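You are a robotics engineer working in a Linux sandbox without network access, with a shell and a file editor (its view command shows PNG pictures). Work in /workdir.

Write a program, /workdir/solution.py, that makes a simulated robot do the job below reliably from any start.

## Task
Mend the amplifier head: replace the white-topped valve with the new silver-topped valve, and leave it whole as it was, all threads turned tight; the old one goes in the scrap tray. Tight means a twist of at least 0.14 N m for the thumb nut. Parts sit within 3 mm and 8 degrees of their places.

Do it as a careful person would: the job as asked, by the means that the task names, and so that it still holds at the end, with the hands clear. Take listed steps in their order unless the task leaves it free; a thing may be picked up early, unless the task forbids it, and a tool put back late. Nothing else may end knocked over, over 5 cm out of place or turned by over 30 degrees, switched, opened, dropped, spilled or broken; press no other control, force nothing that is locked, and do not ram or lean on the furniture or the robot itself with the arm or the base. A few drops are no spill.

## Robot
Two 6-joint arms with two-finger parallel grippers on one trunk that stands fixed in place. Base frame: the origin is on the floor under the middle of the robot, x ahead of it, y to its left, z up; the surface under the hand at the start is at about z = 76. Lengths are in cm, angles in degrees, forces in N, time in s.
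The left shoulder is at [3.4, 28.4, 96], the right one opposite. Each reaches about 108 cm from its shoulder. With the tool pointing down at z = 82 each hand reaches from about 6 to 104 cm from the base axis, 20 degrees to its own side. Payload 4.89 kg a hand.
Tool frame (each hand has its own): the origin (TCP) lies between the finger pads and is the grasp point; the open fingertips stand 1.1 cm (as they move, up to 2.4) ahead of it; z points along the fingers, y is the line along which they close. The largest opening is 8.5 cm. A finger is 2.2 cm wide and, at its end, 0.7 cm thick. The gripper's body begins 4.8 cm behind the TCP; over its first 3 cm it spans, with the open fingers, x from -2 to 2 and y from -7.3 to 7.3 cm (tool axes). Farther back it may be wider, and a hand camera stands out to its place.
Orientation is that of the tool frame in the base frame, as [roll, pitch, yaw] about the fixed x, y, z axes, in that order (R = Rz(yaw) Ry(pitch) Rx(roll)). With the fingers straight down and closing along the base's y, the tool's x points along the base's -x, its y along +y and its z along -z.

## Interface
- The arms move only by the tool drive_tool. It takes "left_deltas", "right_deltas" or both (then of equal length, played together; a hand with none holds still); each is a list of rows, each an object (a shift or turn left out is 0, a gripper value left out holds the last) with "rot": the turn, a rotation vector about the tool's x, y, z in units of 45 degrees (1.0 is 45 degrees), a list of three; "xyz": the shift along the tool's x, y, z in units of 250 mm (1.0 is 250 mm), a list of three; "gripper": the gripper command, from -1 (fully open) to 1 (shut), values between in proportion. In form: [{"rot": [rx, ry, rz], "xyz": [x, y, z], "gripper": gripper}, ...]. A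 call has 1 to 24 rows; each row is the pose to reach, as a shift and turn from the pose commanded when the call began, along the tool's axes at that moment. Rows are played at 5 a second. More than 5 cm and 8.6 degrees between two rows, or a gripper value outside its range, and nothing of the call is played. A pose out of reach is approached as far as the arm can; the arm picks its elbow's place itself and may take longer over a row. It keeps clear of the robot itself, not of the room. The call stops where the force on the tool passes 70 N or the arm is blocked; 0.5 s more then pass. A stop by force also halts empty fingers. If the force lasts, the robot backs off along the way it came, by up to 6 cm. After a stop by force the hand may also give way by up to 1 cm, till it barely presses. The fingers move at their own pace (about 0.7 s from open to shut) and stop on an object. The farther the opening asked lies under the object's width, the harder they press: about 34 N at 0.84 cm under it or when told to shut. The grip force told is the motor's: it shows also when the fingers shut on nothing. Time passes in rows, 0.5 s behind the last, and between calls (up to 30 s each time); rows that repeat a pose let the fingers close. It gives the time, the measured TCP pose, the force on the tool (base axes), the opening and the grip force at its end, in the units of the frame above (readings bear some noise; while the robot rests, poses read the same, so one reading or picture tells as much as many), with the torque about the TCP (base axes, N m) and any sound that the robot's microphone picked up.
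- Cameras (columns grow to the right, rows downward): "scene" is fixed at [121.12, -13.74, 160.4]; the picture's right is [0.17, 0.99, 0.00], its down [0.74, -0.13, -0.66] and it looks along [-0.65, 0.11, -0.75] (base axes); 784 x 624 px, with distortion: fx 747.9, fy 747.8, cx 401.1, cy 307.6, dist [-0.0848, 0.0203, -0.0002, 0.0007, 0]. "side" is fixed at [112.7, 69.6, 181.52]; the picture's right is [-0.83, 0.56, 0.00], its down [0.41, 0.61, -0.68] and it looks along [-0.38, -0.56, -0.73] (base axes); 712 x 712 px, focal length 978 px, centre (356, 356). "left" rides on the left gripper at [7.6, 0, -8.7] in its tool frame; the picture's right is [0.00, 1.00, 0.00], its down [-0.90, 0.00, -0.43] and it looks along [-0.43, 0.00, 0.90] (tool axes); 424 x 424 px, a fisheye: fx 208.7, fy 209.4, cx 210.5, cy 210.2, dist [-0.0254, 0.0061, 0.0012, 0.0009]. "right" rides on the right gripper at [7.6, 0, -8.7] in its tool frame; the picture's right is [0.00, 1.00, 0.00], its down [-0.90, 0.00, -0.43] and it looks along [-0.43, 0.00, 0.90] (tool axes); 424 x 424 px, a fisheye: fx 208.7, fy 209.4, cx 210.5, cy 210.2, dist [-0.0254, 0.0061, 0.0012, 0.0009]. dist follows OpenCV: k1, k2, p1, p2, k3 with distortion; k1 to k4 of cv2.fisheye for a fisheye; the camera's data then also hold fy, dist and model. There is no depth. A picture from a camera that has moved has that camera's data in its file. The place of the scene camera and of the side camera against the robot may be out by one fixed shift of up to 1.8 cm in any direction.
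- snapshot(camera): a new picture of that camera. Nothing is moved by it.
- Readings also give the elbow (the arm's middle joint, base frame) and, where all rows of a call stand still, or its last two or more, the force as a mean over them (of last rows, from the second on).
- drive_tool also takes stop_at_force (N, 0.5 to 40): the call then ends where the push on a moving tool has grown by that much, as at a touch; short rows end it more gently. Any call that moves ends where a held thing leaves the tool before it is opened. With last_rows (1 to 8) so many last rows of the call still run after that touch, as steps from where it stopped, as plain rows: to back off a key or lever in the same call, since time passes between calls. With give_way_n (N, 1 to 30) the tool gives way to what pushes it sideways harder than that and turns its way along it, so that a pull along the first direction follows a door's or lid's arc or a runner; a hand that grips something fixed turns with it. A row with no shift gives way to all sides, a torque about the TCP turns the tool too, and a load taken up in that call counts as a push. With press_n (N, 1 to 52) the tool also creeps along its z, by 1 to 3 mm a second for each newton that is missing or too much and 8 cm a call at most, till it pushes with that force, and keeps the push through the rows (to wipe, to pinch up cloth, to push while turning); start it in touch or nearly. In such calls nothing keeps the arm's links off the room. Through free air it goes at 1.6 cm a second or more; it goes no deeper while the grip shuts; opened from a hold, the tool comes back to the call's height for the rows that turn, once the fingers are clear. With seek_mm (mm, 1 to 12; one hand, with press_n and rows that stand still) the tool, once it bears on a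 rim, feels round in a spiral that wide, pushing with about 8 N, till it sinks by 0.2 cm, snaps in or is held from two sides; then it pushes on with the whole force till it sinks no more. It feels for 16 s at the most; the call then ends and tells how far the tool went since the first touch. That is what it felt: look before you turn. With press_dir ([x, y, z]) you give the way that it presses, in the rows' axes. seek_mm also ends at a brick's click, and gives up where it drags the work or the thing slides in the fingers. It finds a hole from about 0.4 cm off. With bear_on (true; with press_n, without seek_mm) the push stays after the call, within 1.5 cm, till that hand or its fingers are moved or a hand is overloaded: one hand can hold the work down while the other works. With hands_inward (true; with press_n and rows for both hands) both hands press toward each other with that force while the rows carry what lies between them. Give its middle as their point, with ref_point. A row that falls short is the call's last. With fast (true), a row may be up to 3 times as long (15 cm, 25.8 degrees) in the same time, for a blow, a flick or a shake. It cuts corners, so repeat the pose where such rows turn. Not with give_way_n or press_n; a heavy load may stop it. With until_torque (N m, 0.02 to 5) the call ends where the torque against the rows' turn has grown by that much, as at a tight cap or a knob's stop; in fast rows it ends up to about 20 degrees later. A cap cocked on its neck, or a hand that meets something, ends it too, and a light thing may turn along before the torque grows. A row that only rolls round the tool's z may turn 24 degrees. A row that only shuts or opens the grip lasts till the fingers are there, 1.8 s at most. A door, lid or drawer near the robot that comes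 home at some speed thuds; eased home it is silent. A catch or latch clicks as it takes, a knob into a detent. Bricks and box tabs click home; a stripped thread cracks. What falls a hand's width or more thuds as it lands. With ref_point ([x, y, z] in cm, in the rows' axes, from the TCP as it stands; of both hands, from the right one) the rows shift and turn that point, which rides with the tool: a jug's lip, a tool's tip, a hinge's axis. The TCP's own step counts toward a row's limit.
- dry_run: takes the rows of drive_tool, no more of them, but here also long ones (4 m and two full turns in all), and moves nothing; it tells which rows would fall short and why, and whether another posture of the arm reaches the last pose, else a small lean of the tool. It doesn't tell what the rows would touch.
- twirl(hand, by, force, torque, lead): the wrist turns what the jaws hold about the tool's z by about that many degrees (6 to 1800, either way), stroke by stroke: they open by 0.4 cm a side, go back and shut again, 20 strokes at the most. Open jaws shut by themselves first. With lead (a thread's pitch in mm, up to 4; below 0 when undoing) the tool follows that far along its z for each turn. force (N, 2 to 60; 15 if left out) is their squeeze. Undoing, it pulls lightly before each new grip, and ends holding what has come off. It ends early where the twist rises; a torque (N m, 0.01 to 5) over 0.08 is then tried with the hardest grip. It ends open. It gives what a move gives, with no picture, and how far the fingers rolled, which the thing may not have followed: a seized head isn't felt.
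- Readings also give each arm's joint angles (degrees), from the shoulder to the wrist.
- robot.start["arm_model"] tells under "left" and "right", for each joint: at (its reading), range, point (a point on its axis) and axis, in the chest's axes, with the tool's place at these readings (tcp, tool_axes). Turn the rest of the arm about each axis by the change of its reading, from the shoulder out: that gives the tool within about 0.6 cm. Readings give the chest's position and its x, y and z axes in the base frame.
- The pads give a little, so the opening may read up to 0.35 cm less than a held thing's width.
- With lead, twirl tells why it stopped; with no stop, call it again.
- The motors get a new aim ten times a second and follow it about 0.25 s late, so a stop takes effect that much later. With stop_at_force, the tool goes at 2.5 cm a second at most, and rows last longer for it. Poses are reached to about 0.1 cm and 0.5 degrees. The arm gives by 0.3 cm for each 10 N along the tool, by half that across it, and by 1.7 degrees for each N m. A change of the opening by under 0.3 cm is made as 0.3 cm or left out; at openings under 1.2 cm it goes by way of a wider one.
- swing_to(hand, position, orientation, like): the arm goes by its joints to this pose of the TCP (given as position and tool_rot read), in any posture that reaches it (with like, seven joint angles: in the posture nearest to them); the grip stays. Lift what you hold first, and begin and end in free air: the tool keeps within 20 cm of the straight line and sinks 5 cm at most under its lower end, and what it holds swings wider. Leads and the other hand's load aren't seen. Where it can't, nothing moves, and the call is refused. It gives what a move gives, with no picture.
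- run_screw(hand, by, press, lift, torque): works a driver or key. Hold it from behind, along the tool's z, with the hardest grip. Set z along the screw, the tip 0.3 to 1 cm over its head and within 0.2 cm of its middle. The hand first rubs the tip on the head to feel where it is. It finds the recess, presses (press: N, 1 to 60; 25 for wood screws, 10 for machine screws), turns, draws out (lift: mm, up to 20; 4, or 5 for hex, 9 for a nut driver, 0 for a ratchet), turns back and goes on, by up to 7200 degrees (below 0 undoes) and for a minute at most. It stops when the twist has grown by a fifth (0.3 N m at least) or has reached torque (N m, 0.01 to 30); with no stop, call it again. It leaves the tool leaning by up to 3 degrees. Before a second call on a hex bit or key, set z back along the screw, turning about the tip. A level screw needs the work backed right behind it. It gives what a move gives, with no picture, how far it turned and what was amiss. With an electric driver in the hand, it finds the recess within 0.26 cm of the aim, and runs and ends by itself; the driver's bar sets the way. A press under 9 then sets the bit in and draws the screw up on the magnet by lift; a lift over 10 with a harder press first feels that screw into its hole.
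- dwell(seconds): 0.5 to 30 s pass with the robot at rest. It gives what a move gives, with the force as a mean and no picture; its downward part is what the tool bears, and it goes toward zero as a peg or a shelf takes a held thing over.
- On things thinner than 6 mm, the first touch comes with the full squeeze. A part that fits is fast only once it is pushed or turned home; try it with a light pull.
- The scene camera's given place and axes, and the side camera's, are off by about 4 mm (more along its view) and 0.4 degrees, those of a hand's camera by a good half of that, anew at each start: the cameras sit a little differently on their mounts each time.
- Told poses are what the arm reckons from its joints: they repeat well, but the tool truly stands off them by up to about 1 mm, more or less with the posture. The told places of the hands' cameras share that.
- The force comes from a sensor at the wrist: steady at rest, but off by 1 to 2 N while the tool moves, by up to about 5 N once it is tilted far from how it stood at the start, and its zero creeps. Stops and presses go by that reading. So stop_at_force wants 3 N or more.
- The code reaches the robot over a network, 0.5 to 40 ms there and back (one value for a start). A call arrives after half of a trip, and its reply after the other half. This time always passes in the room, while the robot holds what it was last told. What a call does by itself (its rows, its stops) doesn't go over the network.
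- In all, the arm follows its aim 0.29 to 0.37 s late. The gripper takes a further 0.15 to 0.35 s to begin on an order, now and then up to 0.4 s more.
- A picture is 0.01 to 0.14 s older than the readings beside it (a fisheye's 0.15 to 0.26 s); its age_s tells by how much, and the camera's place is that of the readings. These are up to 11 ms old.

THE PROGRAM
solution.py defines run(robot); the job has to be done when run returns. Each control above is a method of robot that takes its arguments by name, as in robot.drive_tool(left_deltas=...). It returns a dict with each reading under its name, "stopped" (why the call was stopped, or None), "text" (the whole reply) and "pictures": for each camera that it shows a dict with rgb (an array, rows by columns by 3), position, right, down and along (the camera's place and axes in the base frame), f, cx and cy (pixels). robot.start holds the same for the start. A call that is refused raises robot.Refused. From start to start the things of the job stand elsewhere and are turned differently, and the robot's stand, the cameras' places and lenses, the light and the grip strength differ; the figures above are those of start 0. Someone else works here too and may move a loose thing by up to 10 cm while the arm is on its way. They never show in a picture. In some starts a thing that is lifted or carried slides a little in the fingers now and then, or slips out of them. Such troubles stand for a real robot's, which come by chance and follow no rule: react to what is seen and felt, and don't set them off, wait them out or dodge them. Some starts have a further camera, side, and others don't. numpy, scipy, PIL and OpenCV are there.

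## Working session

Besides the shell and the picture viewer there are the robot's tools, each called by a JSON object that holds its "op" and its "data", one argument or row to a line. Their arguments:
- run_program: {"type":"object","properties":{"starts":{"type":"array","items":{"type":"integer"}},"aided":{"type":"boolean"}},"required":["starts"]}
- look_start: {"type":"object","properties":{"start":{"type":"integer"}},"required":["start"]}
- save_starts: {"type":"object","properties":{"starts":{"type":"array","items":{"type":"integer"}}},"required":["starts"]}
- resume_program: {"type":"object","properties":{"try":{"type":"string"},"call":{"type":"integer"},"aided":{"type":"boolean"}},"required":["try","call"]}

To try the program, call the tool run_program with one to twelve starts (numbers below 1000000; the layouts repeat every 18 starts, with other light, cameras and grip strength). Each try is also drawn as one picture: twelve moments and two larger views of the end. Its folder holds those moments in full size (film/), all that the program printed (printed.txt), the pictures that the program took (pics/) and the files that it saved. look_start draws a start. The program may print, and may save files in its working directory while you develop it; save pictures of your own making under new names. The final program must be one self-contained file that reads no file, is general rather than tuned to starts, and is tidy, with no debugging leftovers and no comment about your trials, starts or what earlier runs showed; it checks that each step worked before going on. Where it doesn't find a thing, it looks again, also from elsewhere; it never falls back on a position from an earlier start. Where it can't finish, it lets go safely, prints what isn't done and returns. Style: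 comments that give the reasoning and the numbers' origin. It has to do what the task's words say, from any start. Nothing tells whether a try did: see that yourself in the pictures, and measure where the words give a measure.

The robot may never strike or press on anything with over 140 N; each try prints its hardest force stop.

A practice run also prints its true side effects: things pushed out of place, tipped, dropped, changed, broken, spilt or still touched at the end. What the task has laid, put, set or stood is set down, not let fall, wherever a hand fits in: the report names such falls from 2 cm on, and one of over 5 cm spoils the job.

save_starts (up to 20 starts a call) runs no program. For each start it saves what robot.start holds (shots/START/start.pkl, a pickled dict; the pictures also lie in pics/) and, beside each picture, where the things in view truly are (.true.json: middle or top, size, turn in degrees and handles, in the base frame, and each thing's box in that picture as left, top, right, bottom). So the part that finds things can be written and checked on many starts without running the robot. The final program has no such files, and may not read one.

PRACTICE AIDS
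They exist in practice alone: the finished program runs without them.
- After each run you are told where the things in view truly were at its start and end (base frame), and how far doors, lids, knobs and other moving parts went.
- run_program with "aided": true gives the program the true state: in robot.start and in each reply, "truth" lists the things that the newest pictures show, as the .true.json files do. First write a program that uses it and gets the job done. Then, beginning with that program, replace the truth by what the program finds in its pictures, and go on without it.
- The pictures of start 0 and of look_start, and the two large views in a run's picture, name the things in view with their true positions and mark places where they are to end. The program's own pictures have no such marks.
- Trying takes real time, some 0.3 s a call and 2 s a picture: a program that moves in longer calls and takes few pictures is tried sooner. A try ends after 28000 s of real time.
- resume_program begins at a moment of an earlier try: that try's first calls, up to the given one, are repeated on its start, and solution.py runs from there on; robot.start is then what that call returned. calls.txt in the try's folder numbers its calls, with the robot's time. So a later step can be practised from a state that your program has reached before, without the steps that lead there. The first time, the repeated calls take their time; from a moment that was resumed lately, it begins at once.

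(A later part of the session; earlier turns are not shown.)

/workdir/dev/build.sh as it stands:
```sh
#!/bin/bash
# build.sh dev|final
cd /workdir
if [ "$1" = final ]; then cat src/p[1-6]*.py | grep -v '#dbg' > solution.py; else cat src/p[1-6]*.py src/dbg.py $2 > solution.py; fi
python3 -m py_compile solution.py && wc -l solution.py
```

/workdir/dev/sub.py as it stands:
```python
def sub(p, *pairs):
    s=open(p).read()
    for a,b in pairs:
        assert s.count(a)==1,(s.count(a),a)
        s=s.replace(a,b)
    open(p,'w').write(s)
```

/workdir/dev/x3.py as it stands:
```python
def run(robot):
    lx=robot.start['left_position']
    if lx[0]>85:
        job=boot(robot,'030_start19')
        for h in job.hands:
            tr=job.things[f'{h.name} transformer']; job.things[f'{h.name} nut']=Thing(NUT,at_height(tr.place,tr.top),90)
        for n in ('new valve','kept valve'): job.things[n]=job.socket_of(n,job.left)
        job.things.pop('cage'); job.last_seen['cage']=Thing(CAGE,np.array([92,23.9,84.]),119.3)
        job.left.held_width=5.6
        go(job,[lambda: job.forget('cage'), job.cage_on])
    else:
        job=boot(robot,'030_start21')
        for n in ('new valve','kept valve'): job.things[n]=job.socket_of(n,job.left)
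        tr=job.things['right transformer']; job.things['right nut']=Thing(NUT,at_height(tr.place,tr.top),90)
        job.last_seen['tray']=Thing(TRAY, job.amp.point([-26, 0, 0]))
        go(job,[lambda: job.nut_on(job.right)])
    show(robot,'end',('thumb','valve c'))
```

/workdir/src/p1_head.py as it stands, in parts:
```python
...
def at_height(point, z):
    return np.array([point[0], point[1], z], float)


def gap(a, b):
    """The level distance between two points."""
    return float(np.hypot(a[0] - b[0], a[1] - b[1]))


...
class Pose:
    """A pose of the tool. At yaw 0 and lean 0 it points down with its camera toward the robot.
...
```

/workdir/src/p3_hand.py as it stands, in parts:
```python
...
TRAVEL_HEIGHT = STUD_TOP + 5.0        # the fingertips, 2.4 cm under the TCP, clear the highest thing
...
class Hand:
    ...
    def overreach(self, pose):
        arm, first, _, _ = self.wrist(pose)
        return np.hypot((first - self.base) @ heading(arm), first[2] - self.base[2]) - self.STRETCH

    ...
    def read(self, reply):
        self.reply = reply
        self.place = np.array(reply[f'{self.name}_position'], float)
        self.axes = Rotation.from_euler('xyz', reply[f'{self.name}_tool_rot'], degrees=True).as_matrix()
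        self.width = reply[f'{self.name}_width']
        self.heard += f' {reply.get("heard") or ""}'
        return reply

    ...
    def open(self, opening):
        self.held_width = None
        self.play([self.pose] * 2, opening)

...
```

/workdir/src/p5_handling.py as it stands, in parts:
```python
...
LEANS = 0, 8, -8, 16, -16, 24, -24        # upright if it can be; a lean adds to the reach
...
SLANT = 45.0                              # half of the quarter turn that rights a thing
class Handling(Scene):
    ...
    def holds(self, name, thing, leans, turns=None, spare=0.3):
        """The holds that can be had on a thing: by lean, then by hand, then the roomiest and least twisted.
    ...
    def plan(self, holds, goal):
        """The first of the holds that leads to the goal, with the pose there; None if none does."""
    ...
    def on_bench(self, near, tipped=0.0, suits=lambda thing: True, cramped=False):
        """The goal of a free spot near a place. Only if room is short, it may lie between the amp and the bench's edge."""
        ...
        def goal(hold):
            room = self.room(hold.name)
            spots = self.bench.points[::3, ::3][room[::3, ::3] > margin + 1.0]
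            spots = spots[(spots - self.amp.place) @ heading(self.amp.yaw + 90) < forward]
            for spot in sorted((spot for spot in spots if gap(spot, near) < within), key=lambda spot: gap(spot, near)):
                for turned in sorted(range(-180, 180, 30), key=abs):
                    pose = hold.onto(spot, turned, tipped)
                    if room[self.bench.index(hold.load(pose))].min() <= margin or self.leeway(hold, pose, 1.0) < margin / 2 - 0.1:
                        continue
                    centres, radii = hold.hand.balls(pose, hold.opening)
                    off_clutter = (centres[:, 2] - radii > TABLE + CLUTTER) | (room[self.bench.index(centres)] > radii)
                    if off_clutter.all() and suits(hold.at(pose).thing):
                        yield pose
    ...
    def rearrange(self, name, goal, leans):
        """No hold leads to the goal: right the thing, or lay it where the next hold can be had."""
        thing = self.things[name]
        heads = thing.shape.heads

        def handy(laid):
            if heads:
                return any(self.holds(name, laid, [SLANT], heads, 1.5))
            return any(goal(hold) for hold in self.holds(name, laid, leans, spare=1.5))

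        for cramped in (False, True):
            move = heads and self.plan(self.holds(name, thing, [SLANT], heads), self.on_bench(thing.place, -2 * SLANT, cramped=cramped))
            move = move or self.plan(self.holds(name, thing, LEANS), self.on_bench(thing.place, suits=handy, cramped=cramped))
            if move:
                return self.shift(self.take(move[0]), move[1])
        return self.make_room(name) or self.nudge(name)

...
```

```bash
cd /workdir; python3 - <<'E'
exec(open('dev/sub.py').read())
sub('src/p5_handling.py',
('''            for spot in sorted((spot for spot in spots if gap(spot, near) < within), key=lambda spot: gap(spot, near)):
''','''            # A thing that is stood up has to stay in reach of an upright hand.
            spots = [spot for spot in spots if gap(spot, near) < within
                     and not (tipped and hold.hand.overreach(Pose(at_height(spot, TRAVEL_HEIGHT))) > 0)]
            for spot in sorted(spots, key=lambda spot: gap(spot, near)):
'''),
('''            move = move or self.plan(self.holds(name, thing, LEANS), self.on_bench(thing.place, suits=handy, cramped=cramped))
''','''            move = move or self.plan(self.holds(name, thing, (*LEANS, SLANT)), self.on_bench(thing.place, suits=handy, cramped=cramped))
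'''))
E
cat dev/pre.py dev/x3.py > /tmp/x.py; dev/build.sh dev /tmp/x.py
```

```text
1701 solution.py
```

{"op": "resume_program", "data": {
  "try": "030_start19",
  "call": 298,
  "aided": true
}}

```text
start 19: the program ran to its end; ended at 1087 s after 186 calls; force stops 0; side effects: none; picture: runs/033_start19/film.png
truly, at the start (base frame, cm): valve cage middle [83.5, 5.0, 85.0], turned -90.0 degrees; silver-topped valve middle [83.5, 7.2, 84.2], turned -90.0 degrees; silver-topped valve middle [70.3, 24.6, 77.6], turned -163.0 degrees; thumb nut middle [83.5, 10.4, 89.5], turned -90.0 degrees; thumb nut middle [83.5, -0.4, 89.5], turned -90.0 degrees; white-topped valve middle [83.5, 2.8, 84.2], turned -90.0 degrees; scrap top [83.7, -19.8, 76.4], turned -55.0 degrees; valve holder middle [78.3, 29.1, 77.0], turned -85.0 degrees
truly, at the end (base frame, cm): valve cage middle [83.5, 4.9, 85.0], turned 90.0 degrees; silver-topped valve middle [83.5, 7.2, 84.2], turned -90.0 degrees; silver-topped valve middle [83.5, 2.8, 84.2], turned -35.0 degrees; thumb nut middle [84.8, 15.1, 86.7], turned -37.0 degrees; thumb nut middle [84.7, -5.1, 85.7], turned -80.0 degrees; white-topped valve middle [83.6, -20.2, 78.0], turned -152.0 degrees; scrap top [83.7, -19.8, 76.4], turned -55.0 degrees
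truly, parts that move: amp volume knob turns from 0 (shut) to 300 (open) degrees: 0 at the start, 0 to 0 on the way, 0 at the end
done
end [('valve c', array([83.5,  4.9, 85. ]), 90.0, 0), ('thumb n', array([84.8, 15.1, 86.7]), -37.0, 0), ('thumb n', array([84.7, -5.1, 85.7]), -80.0, 0)]
```

```bash
cd /workdir; ls; ls src dev; wc -l src/*.py; cat dev/build.sh
```

```text
__pycache__
dev
old1
pics
runs
shots
solution.py
src
start0
dev:
build.sh
c1.png
c2.png
cam.py
crop.py
e1.py
e2.py
e3.py
e4.py
e5.py
e6.py
e7.py
e8.py
e9.py
lg
lib0.py
ls.py
m1.png
m2.png
maps.py
mont.py
mounts.pkl
nutdata.py
off.py
pre.py
sheet.py
short.sh
sub.py
vt.py
x1.py
x2.py
x3.py

src:
dbg.py
p1_head.py
p2_vision.py
p3_hand.py
p4_scene.py
p5_handling.py
p6_job.py
   58 src/dbg.py
  216 src/p1_head.py
  305 src/p2_vision.py
  282 src/p3_hand.py
  194 src/p4_scene.py
  282 src/p5_handling.py
  315 src/p6_job.py
 1652 total
#!/bin/bash
# build.sh dev|final
cd /workdir
if [ "$1" = final ]; then cat src/p[1-6]*.py | grep -v '#dbg' > solution.py; else cat src/p[1-6]*.py src/dbg.py $2 > solution.py; fi
python3 -m py_compile solution.py && wc -l solution.py
```

```bash
cd /workdir; cat src/p1_head.py src/p2_vision.py
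```

```text
"""Swap the amplifier head's white-topped valve for the new silver-topped one.

Order of work: both thumb nuts off, cage off, old valve into the scrap tray, new valve stood
upright and pushed home, cage on, both nuts on and tight.

Only the hand cameras are used. They err together with the tool they ride on, and the error of
their mounts is worked out at the start by looking at the nuts from several sides. Heights and
seats are settled by touch. Units: cm, degrees, N, N m; base frame unless noted.
"""
import contextlib
import copy
import itertools
from dataclasses import dataclass, replace
from functools import cache, cached_property

import cv2
import numpy as np
from scipy import ndimage, optimize
from scipy.spatial.transform import Rotation

TABLE = 76.0              # the bench top, as the task gives it

# The parts' measures (heights in the base frame, with the parts in their places).
DECK_TOP = TABLE + 5.0
CAGE_LENGTH, CAGE_WIDTH, CAGE_HEIGHT = 13.4, 5.6, 8.0
CAGE_TOP = DECK_TOP + CAGE_HEIGHT
NUT_RADIUS, NUT_HEIGHT = 1.1, 1.1
NUT_TOP = CAGE_TOP + NUT_HEIGHT
STUD_TOP = TABLE + 14.2
STUD_OFFSET = 5.4         # studs and sockets lie on the amp's long axis, so far from its middle
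SOCKET_OFFSET = 2.2
VALVE_LENGTH, GLASS_RADIUS, BASE_RADIUS, PINS_RADIUS = 8.0, 1.4, 1.6, 0.95
VALVE_TOP = TABLE + 12.2
TRAY_LENGTH, TRAY_WIDTH, TRAY_FLOOR = 14.0, 11.0, TABLE + 0.4
THREAD_PITCH_MM = 1.0

UP = np.array([0.0, 0.0, 1.0])


class Trouble(Exception):
    """A step could not be done."""


class Again(Trouble):
    """A try has failed, and the thing has been put down for the next."""


class Lost(Again):
    """A thing is not in the fingers, or not where it was seen."""


# ------------------------------------------------------------------------------------ geometry

def turn(axis, degrees):
    return Rotation.from_euler(axis, degrees, degrees=True).as_matrix()


def heading(degrees):
    """The level unit vector with this bearing."""
    return np.array([np.cos(np.radians(degrees)), np.sin(np.radians(degrees)), 0.0])


def bearing(vector):
    return float(np.degrees(np.arctan2(vector[1], vector[0])))


def wrap(degrees, period=360.0):
    return (degrees + period / 2) % period - period / 2


def at_height(point, z):
    return np.array([point[0], point[1], z], float)


def gap(a, b):
    """The level distance between two points."""
    return float(np.hypot(a[0] - b[0], a[1] - b[1]))


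def lathe(*profile):
    """Points on a body of revolution about z, from (radius, height) pairs."""
    a = np.linspace(0, 2 * np.pi, 24, endpoint=False)
    return np.vstack([np.c_[r * np.cos(a), r * np.sin(a), np.full(a.size, h)] for r, h in profile])


def block(length, width, low, high, x=0.0, y=0.0):
    """Points on the top and the bottom of a box that stands over (x, y)."""
    return np.array([[x + along * length / 2, y + across * width / 2, z]
                     for along in np.linspace(-1, 1, 7) for across in (-1, 0, 1) for z in (low, high)])


def foot_of(points):
    """The point under the middle of a body, level with its lowest."""
    return at_height((points.min(axis=0) + points.max(axis=0)) / 2, points[:, 2].min())


@dataclass(frozen=True, eq=False)
class Shape:
    """A body at rest, as a union of convex parts. Its origin is on its foot."""
    parts: list
    period: float = 180   # it looks the same after this turn about the vertical; 0 if round
    face: list = None     # the parts that show its colour, if not all do
    holes: tuple = ()     # round holes in its top, which place it finely: middle and radius
    grips: tuple = ()     # where the pads take it, closing along y: x, z and its width there
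    heads: tuple = ()     # if it is not upright: the bearings that a quarter turn may bring to the top

    def tipped(self, axis, degrees, **changes):
        """The same body, come to rest on another side."""
        rotation = turn(axis, degrees)
        foot = foot_of(np.vstack(self.parts) @ rotation.T)
        parts, face = ([part @ rotation.T - foot for part in group] for group in (self.parts, self.face or self.parts))
        return Shape(parts, **{'face': face, **changes})


@dataclass(frozen=True)
class Thing:
    shape: Shape
    place: np.ndarray
    yaw: float = 0.0
    score: float = 0.0    # how well its outline fitted the picture, at most 1
    seated: bool = False  # in its place on the amp, where nobody moves it

    def point(self, local):
        return self.place + np.asarray(local) @ turn('z', self.yaw).T

    def parts(self):
        return [self.point(part) for part in self.shape.parts]

    def face(self):
        return [self.point(part) for part in self.shape.face or self.shape.parts]

    @cached_property
    def points(self):
        return np.vstack(self.parts())

    @cached_property
    def top(self):
        return self.points[:, 2].max()

    def distance(self, points):
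        """How far points are from the boxes round this thing's parts."""
        local = (points - self.place) @ turn('z', self.yaw)
        return np.min([np.linalg.norm(local - local.clip(part.min(axis=0), part.max(axis=0)), axis=-1)
                       for part in self.shape.parts], axis=0)


@dataclass(frozen=True)
class Pose:
    """A pose of the tool. At yaw 0 and lean 0 it points down with its camera toward the robot.

    A lean tips it about the line along which the fingers close, the wrist going toward the yaw's
    heading. The yaw is not wrapped, so that it also tells which way round the wrist is wound.
    """
    place: np.ndarray
    yaw: float = 0.0
    lean: float = 0.0

    @property
    def axes(self):
        return turn('z', self.yaw) @ np.diag([-1.0, 1.0, -1.0]) @ turn('y', self.lean)

    def shifted(self, shift):
        return replace(self, place=self.place + shift)

    def at(self, z):
        return replace(self, place=at_height(self.place, z))

    def back(self, distance):
        """Drawn back along the fingers."""
        return self.shifted(-distance * self.axes[:, 2])

    def toward(self, other, share):
        return Pose(*(a + (b - a) * share for a, b in
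                      ((self.place, other.place), (self.yaw, other.yaw), (self.lean, other.lean))))


# --------------------------------------------------------------------------------------- shapes

# Seen from above, the glass mirrors the bench and only the dome shows the valve's own colour.
STANDING_VALVE = Shape([lathe((PINS_RADIUS, 0.0), (PINS_RADIUS, 1.0)), lathe((BASE_RADIUS, 1.0), (BASE_RADIUS, 2.9)),
                        lathe((GLASS_RADIUS, 2.9), (GLASS_RADIUS, 7.0), (1.15, 7.6), (0.6, VALVE_LENGTH))],
                       0, [lathe((1.35, 7.2), (1.0, 7.8), (0.6, VALVE_LENGTH))], grips=[(0.0, 5.6, 2 * GLASS_RADIUS)])
LYING_VALVE = STANDING_VALVE.tipped('y', 90, period=360, face=None, heads=[0], grips=[
    (x, 1.55, 2 * radius) for x, radius in ((1.2, GLASS_RADIUS), (0.3, GLASS_RADIUS), (2.2, GLASS_RADIUS), (-1.9, BASE_RADIUS))])

# A nut's sides mirror the bench, too. Its grips let the fingertips end 0.2 cm over its foot; the one
# off its middle is for when it lies by a wall.
NUT = Shape([lathe((0.0, 0.0), (NUT_RADIUS, 0.0), (NUT_RADIUS, NUT_HEIGHT))], 0, [lathe((NUT_RADIUS, NUT_HEIGHT))],
            holes=[((0.0, 0.0, NUT_HEIGHT), 0.27)], grips=[(x, 0.9, 2 * NUT_RADIUS) for x in (0.0, 0.5)])
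# It is turned over by way of its rim, in the corner of slanted pads so that these clear the bench.
NUT_UPSIDE_DOWN = replace(NUT, heads=range(0, 360, 45), grips=[NUT.grips[0], (0.15, 1.4, 2 * NUT_RADIUS)])
NUT_ON_RIM = NUT.tipped('y', 90, face=None, heads=[0], grips=[(x, 1.4, 2 * NUT_RADIUS) for x in (0.0, 0.7)])

# Of the cage there show the lid, the frame round its open bottom and the bars between them.
CAGE_FRAME = [block(CAGE_LENGTH, CAGE_WIDTH, CAGE_HEIGHT - 1.4, CAGE_HEIGHT),
              *(block(CAGE_LENGTH, 0.3, 0.0, 0.55, y=y) for y in (-2.65, 2.65)),
              *(block(0.3, CAGE_WIDTH, 0.0, 0.55, x=x) for x in (-6.55, 6.55)),
              *(block(0.3, 0.3, 0.0, CAGE_HEIGHT, x, y) for x in (-6.55, 6.55) for y in (-2.65, 2.65)),
              *(block(0.1, 0.1, 0.0, CAGE_HEIGHT, x, y) for x in (-6.55, 6.55) for y in (-0.85, 0.85)),
              *(block(0.1, 0.1, 0.0, CAGE_HEIGHT, x, y) for x in (-4.3, -3.25, -1.1, 0, 1.1, 3.25, 4.3) for y in (-2.65, 2.65))]
CAGE = Shape([block(CAGE_LENGTH, CAGE_WIDTH, 0.0, CAGE_HEIGHT)], 180, CAGE_FRAME, grips=[(0.0, 6.3, CAGE_WIDTH)],
             holes=[((x, 0.0, CAGE_HEIGHT), 0.42) for x in (-STUD_OFFSET, STUD_OFFSET)])
# It is too long to be gripped endwise, so from its side or its back it is righted by way of its end.
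CAGE_ON_END = CAGE.tipped('y', 90, period=360, heads=[0], grips=[(2.8, 10.0, CAGE_WIDTH)])
CAGE_ON_SIDE = CAGE.tipped('x', 90, period=360, heads=[0, 180], grips=[(x, 4.8, CAGE_HEIGHT) for x in (0.0, 2.5, -2.5)])
CAGE_ON_BACK = CAGE.tipped('x', 180, heads=[0, 180], grips=[(x, 7.0, CAGE_WIDTH) for x in (0.0, 2.5, -2.5)])

HOLDER = Shape([block(7.0, 7.0, 0.0, 2.0)], 90, grips=[(0.0, 1.2, 7.0)])
TRAY = Shape([wall for one in (-1, 1) for wall in (block(TRAY_LENGTH, 0.3, 0.0, 2.8, y=one * (TRAY_WIDTH - 0.3) / 2),
                                                   block(0.3, TRAY_WIDTH, 0.0, 2.8, x=one * (TRAY_LENGTH - 0.3) / 2))],
             180, [block(TRAY_LENGTH, TRAY_WIDTH, 0.0, 2.8)])

# The amp's fixed parts, about the middle between its studs: x to the robot's left, y toward the robot.
CHASSIS = Shape([block(26.0, 11.0, 0.0, DECK_TOP - TABLE), block(12.0, 1.4, 1.5, 3.5, 4.0, 6.2)])   # with its knobs
TRANSFORMERS = {'right': Shape([block(4.3, 6.0, 0.0, 4.15)]), 'left': Shape([block(4.3, 6.0, 0.0, 5.15)])}
STUD = Shape([block(0.6, 0.6, 0.0, STUD_TOP - DECK_TOP)])

# -------------------------------------------------------------------------------------- vision

class View:
    """A picture of a hand camera, with the camera's pose and lens."""

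    def __init__(self, picture):
        self.picture = picture
        self.position = np.array(picture['position'], float)
        self.axes = np.array([picture['right'], picture['down'], picture['along']], float).T
        smooth = cv2.GaussianBlur(picture['rgb'].astype(np.float32), (0, 0), 0.6)     # takes out the grain
        # Exposure differs from picture to picture: scale it so that the bench's wood has a chroma of 100.
        hue, chroma, _ = tints(smooth[::4, ::4].copy())
        wood = chroma[(np.abs(hue - 25) < 10) & (chroma > 40)]
        self.rgb = smooth * 100 / (np.percentile(wood, 70) if wood.size > 100 else 100)

    def mounted(self, error):
        """This view with its told pose corrected: a shift and a turn (degrees) in the camera's axes."""
        view = copy.copy(self)
        view.position = self.position + self.axes @ error[:3]
        view.axes = self.axes @ Rotation.from_rotvec(error[3:], degrees=True).as_matrix()
        return view

    def angles(self, points):
        """Fisheye picture coordinates of points, in focal lengths from the centre."""
        x, y, z = np.moveaxis((np.asarray(points, float) - self.position) @ self.axes, -1, 0)
        r = np.hypot(x, y) + 1e-9
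        theta = np.arctan2(r, z)
        scale = theta * np.polyval([*self.picture['dist'][::-1], 1.0], theta ** 2) / r
        return x * scale, y * scale

    def sees(self, points):
        """Whether points lie in the picture and clear of the open gripper that fills its foot."""
        a, b = self.angles(points)
        between_fingers = (np.abs(a) < 0.27) & (b < 0.55)
        return (np.maximum(np.abs(a), np.abs(b)) < 0.99) & (np.hypot(a, b) < 1.08) & ((b < 0.13) | between_fingers)

    def colours(self, points):
        """The colours at a two-dimensional array of points."""
        a, b = self.angles(points)
        p = self.picture
        return cv2.remap(self.rgb, (p['cx'] + p['f'] * a).astype(np.float32),
                         (p['cy'] + p['fy'] * b).astype(np.float32), cv2.INTER_CUBIC).clip(0, None)

    def cast(self, points, z):
        """Where the sight lines through points meet the level plane at z."""
        rays = points - self.position
        return self.position + rays * ((z - self.position[2]) / np.minimum(rays[..., 2:], -1e-3))


class Patch:
    """A square of a level plane, cut into cells: rows run along x, columns along y."""

    def __init__(self, centre, half, cell):
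        self.centre, self.cell, self.n = np.asarray(centre, float), cell, int(np.ceil(half / cell))
        steps = np.arange(-self.n, self.n + 1) * cell
        x, y = np.meshgrid(steps, steps, indexing='ij')
        self.points = self.centre + np.dstack([x, y, np.zeros_like(x)])

    def point(self, row, column):
        return self.centre + np.array([row - self.n, column - self.n, 0.0]) * self.cell

    def index(self, points):
        """The rows and the columns of the cells under points."""
        return tuple(np.round((points - self.centre)[:, :2] / self.cell + self.n).astype(int).clip(0, 2 * self.n).T)

    def cover(self, parts, view=None):
        """The cells that convex parts hide from a view, or without one that they stand over."""
        size = 2 * self.n + 1
        mask = np.zeros((3 * size, 3 * size), np.uint8)                # drawn finer, for true edges
        for part in parts:
            flat = part if view is None else view.cast(part, self.centre[2])
            cells = np.clip((flat - self.centre)[:, 1::-1] / self.cell + self.n, -2000, 2000)
            cv2.fillConvexPoly(mask, cv2.convexHull(np.round(3 * cells + 1).astype(np.int32)), 255)
        return cv2.resize(mask, (size, size), interpolation=cv2.INTER_AREA).astype(np.float32) / 255


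def ramp(value, no, yes):
    """-1 at no, 1 at yes and in proportion between."""
    return np.clip(2 * (value - no) / (yes - no) - 1, -1, 1)


def tints(rgb):
    """Hue (degrees, -180 to 180), chroma (largest less smallest channel) and value (the largest)."""
    hue, _, value = np.moveaxis(cv2.cvtColor(rgb, cv2.COLOR_RGB2HSV), -1, 0)
    return wrap(hue), np.ptp(rgb, axis=-1), value


# Each colour test gives -1 (no) to 1 (yes). Its limits lie between these typical colours:
#            bench   deck   tray   holder  brass   floor, cork   cage, valve
#   hue        25      3     52      45    32-45       30
#   chroma   70-120   90    150      80    40-150     30-55      under 20
#   value     130    120    210     210    60-220      70         30-100

def is_red(rgb):
    hue, chroma, _ = tints(rgb)
    return np.minimum(ramp(np.abs(hue), 16, 9), ramp(chroma, 20, 40))


def is_yellow(rgb):
    hue, chroma, _ = tints(rgb)
    return np.minimum(ramp(np.abs(hue - 55), 21, 14), ramp(chroma, 45, 70))


def is_pale(rgb):
    hue, chroma, value = tints(rgb)
    return np.minimum.reduce([ramp(np.abs(hue - 55), 25, 19), ramp(chroma / (value + 1), 0.72, 0.6),
                              ramp(value, 90, 130)])


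def is_grey(rgb):
    _, chroma, value = tints(rgb)
    return np.minimum(ramp(chroma, 60, 20), np.maximum(ramp(value, 170, 130), ramp(chroma, 30, 15)))


def is_brass(rgb):
    """Dull brass is only a little yellower than wood, whose hue is 18 + value / 17, give or take 2."""
    hue, chroma, value = tints(rgb)
    return np.minimum.reduce([ramp(hue - 18 - value / 17, 2, 6), ramp(hue, 73, 65), ramp(chroma / (value + 15), 0.3, 0.5)])


def is_bench(rgb):
    """Cork is 4 degrees or more yellower than the wood round it, and greyer."""
    hue, chroma, value = tints(rgb)
    tint, wood = hue - value / 17, (np.abs(hue - 25) < 10) & (chroma > 62)
    return np.minimum.reduce([ramp(np.abs(tint - np.median(tint[wood])), 5.5, 2.5), ramp(chroma, 56, 70),
                              ramp(chroma / (value + 1), 0.45, 0.55)])


def in_sight(view, patch, hidden):
    """1 over a patch, but 0 where the gripper or one of the known things is in the way."""
    parts = [part for thing in hidden for part in thing.parts()]
    return view.sees(patch.points) * (1 - patch.cover(parts, view))


def evidence(view, patch, colour, hidden=()):
    """A colour test over a patch; 0 where there is no telling."""
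    return (colour(view.colours(patch.points)) * in_sight(view, patch, hidden)).astype(np.float32)


def vertex(before, peak, after):
    """Where the parabola through three even samples peaks, in steps from the middle one."""
    return float(np.clip((before - after) / (2 * min(before - 2 * peak + after, -1e-9)), -0.5, 0.5))


def outline_scores(view, guess, colour, slack, turns, cell, hidden):
    """For each turn and shift of a thing: how well its outline has the colour just inside and none just
    outside (at most 1), and what share of the outline is in sight."""
    centre = at_height(guess.place, guess.face()[0][:, 2].mean())
    outline = view.cast(np.vstack(guess.face()), centre[2]) - centre
    stencil = Patch(centre, np.hypot(outline[:, 0], outline[:, 1]).max() + 9 * cell, cell)
    patch = Patch(centre, (stencil.n + slack - 0.5) * cell, cell)
    shown = in_sight(view, patch, hidden).astype(np.float32)
    picture = colour(view.colours(patch.points)).astype(np.float32) * shown
    scores = []
    for change in turns:
        mask = stencil.cover(replace(guess, yaw=guess.yaw + change).face(), view)
        rim = cv2.GaussianBlur(mask, (0, 0), 0.8) - cv2.GaussianBlur(mask, (0, 0), 3.5)
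        rim /= np.abs(rim).sum()
        scores.append([cv2.matchTemplate(a, b, cv2.TM_CCORR) for a, b in ((picture, rim), (shown, np.abs(rim)))])
    return np.swapaxes(scores, 0, 1)


def match_outline(views, guess, colour, reach, turns, cell, hidden):
    """Slide and turn a thing till its outline suits all the views best."""
    slack = int(np.ceil(reach / cell))
    scores, shown = np.mean([outline_scores(view, guess, colour, slack, turns, cell, hidden) for view in views], axis=0)
    best = np.unravel_index(scores.argmax(), scores.shape)
    fine = np.array(best, float)
    for axis, i in enumerate(best):
        if 0 < i < scores.shape[axis] - 1:
            fine[axis] += vertex(*(scores[best[:axis] + (i + k,) + best[axis + 1:]] for k in (-1, 0, 1)))
    shift = np.array([fine[1] - slack, fine[2] - slack, 0.0]) * cell
    change = np.interp(fine[0], np.arange(len(turns)), turns)
    # A thing that is partly hidden is judged by the rest, if that is most of it.
    return Thing(guess.shape, guess.place + shift, guess.yaw + change, float(scores[best] / max(shown[best], 0.7)))


def fit(views, guess, colour, hidden, reach):
    """The thing that lies within reach of a guess, turned any way: first roughly, then finely."""
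    period = guess.shape.period
    rough = match_outline(views, guess, colour, reach, np.arange(0, max(period, 1), 7.5), 0.2, hidden)
    fine = match_outline(views, rough, colour, 0.6, np.arange(-8, 9, 2) if period else [0], 0.08, hidden)
    if fine.shape.holes:                                 # the one most nearly under the camera
        middle, radius = min(((fine.point(local), radius) for local, radius in fine.shape.holes),
                             key=lambda hole: gap(hole[0], views[0].position))
        fine = replace(fine, place=fine.place + fit_disc(views[0], middle, radius, 0.4)[0] - middle)
    return replace(fine, score=rough.score)              # the rough score depends less on the sharpness


def search(view, shape, colour, hidden, around, most, half=24.0):
    """Fits of a shape at the spots round a place on its floor that show most of its colour, the best first."""
    face = shape.face or shape.parts
    width, length = sorted(np.ptp(np.vstack(face), axis=0)[:2])
    patch = Patch(around + UP * face[0][:, 2].mean(), half, 0.3)
    share = cv2.GaussianBlur(evidence(view, patch, colour, hidden).clip(0, 1), (0, 0), width / 3 / patch.cell)
    # Taking off a wider blur keeps spots of the thing's size and drops large areas such as the floor.
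    spots = share - cv2.GaussianBlur(share, (0, 0), length / 2 / patch.cell)
    peaks = np.argwhere((spots == ndimage.maximum_filter(spots, int(length / patch.cell))) & (spots > 0.05))
    peaks = sorted(peaks, key=lambda peak: -spots[tuple(peak)])[:most]
    fits = [fit([view], Thing(shape, at_height(patch.point(*peak), around[2])), colour, hidden, length / 2.5) for peak in peaks]
    return sorted(fits, key=lambda thing: -thing.score)


def find_deck(view):
    """The middle of the largest red area at the height of the amp's deck, or None."""
    patch = Patch([65.0, 0.0, DECK_TOP], 45, 0.5)        # all that the hands can reach
    red = evidence(view, patch, is_red) > 0
    labels, count = ndimage.label(ndimage.binary_closing(red, iterations=3))
    if not count:
        return None
    largest = labels == 1 + np.bincount(labels.ravel())[1:].argmax()
    if largest.sum() * patch.cell ** 2 < 40:             # a seventh of the deck; more than any red tool
        return None
    return patch.point(*cv2.minAreaRect(np.argwhere(largest).astype(np.float32))[0])


def fit_disc(view, guess, radius, reach):
    """The middle of a level disc near guess, and the colour step that shows all round its edge."""
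    a = np.linspace(0, 2 * np.pi, 48, endpoint=False)
    spokes = np.c_[np.cos(a), np.sin(a), np.zeros(a.size)]
    centre = np.asarray(guess, float)
    for half, cell in ((reach, 0.08), (0.1, 0.015)):
        centres = Patch(centre, half, cell).points.reshape(-1, 1, 3)
        inner, outer = (view.colours(centres + spokes * (radius + d)) for d in (-0.07, 0.07))
        # The root keeps a few strong edges from outweighing a weak but whole circle.
        steps = np.sqrt(np.linalg.norm(inner - outer, axis=-1) / (inner + outer + 10).sum(axis=-1))
        best = steps.mean(axis=1).argmax()
        centre = centres[best, 0]
    return centre, float(np.percentile(steps[best], 30) ** 2)


def find_nut_pair(view, around):
    """The tops of the two nuts on the cage, known by their distance apart; None if not seen."""
    nuts = [nut for nut in search(view, NUT, is_brass, (), at_height(around, CAGE_TOP), 10, 14.0) if nut.score > 0.7]
    pairs = [(a, b) for a, b in itertools.combinations(nuts, 2) if abs(gap(a.place, b.place) - 2 * STUD_OFFSET) < 0.7]
    if not pairs:
        return None
    best = max(pairs, key=lambda pair: pair[0].score + pair[1].score)
    return sorted((at_height(nut.place, NUT_TOP) for nut in best), key=lambda top: top[1])


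def solve_mount(views, nuts):
    """The camera's mount error and the nuts' places that make the views of the nuts agree.

    A turn of the wrist takes the camera's error round with it while the nuts stay, and that tells
    the two apart. None if the nuts are seen too seldom or the views do not come to agree.
    """
    sightings = []
    for view in views:
        for i, nut in enumerate(nuts):
            if view.sees(nut + lathe((NUT_RADIUS + 0.5, 0.0))).all():
                centre, step = fit_disc(view, nut, NUT_RADIUS, 0.9)
                if step > 0.03:
                    sightings.append((view, i, np.array(view.angles(centre))))

    def misses(x):
        tops = x[6:].reshape(2, 3)
        return np.array([(np.array(view.mounted(x[:6]).angles(tops[i])) - seen) * np.linalg.norm(tops[i] - view.position)
                         for view, i, seen in sightings])

    def residuals(x):
        tops = x[6:].reshape(2, 3)
        # Each by its likely size: a sighting 0.02 cm (far-off ones count for less); the mount and
        # the told heights as the task gives them.
        scaled = misses(x).ravel() / 0.02
        return np.r_[scaled / (1 + (scaled / 3) ** 2) ** 0.25, x[:6] / [0.25, 0.25, 0.45, 0.25, 0.25, 0.25],
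                     (tops[:, 2].mean() - NUT_TOP) / 0.1, (tops[0, 2] - tops[1, 2]) / 0.03,
                     (gap(*tops) - 2 * STUD_OFFSET) / 0.02]

    if len(sightings) < 5 or len({i for _, i, _ in sightings}) < 2:
        return None
    x = optimize.least_squares(residuals, np.r_[np.zeros(6), np.ravel(nuts)]).x
    return (x[:6], x[6:].reshape(2, 3)) if np.median(np.linalg.norm(misses(x), axis=1)) < 0.08 else None


def top_end_first(views, valve):
    """A lying valve with its yaw toward its top, or with no score if it is some other dark rod.

    The glass is 1.5 to 2.5 times as light as the black base; a tool's handle is even within a quarter.
    """
    def lightness(yaw, start, end):
        along, across = np.meshgrid(np.linspace(start, end, 6), np.linspace(-0.8, 0.8, 9))
        skin = along[..., None] * heading(yaw) + across[..., None] * heading(yaw + 90)
        return np.median([view.colours(valve.place + UP * (BASE_RADIUS + 1.0) + skin).min(axis=-1) for view in views])

    step, yaw = max((lightness(yaw, 0.0, 1.9) / (lightness(yaw, -2.1, -1.4) + 1), yaw) for yaw in (valve.yaw, valve.yaw + 180))
    return replace(valve, yaw=yaw, score=valve.score if step > 1.3 else 0.0)


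WHITE = 80.0              # a white dome reaches 160 or more, a silvered one under 40


def whiteness(view, valve):
    """The brightness that most of a valve's dome reaches; a silvered one is dark but for its glints."""
    spot = [3.0, 0.0, BASE_RADIUS + 1.1] if valve.shape is LYING_VALVE else [0.0, 0.0, VALVE_LENGTH - 0.5]
    dome = view.colours(Patch(valve.point(spot), 0.5, 0.1).points)
    return float(np.percentile(dome.min(axis=-1), 30))


def filled_area(view, tray):
    """How much of a tray's floor (cm2) is covered by something that is not yellow."""
    patch = Patch(at_height(tray.place, TRAY_FLOOR + BASE_RADIUS), 9.0, 0.2)
    inside = patch.cover([tray.point(block(TRAY_LENGTH - 2.0, TRAY_WIDTH - 2.0, 0.0, 0.0))])
    return float((inside * (evidence(view, patch, is_yellow) < 0)).sum() * patch.cell ** 2)
```

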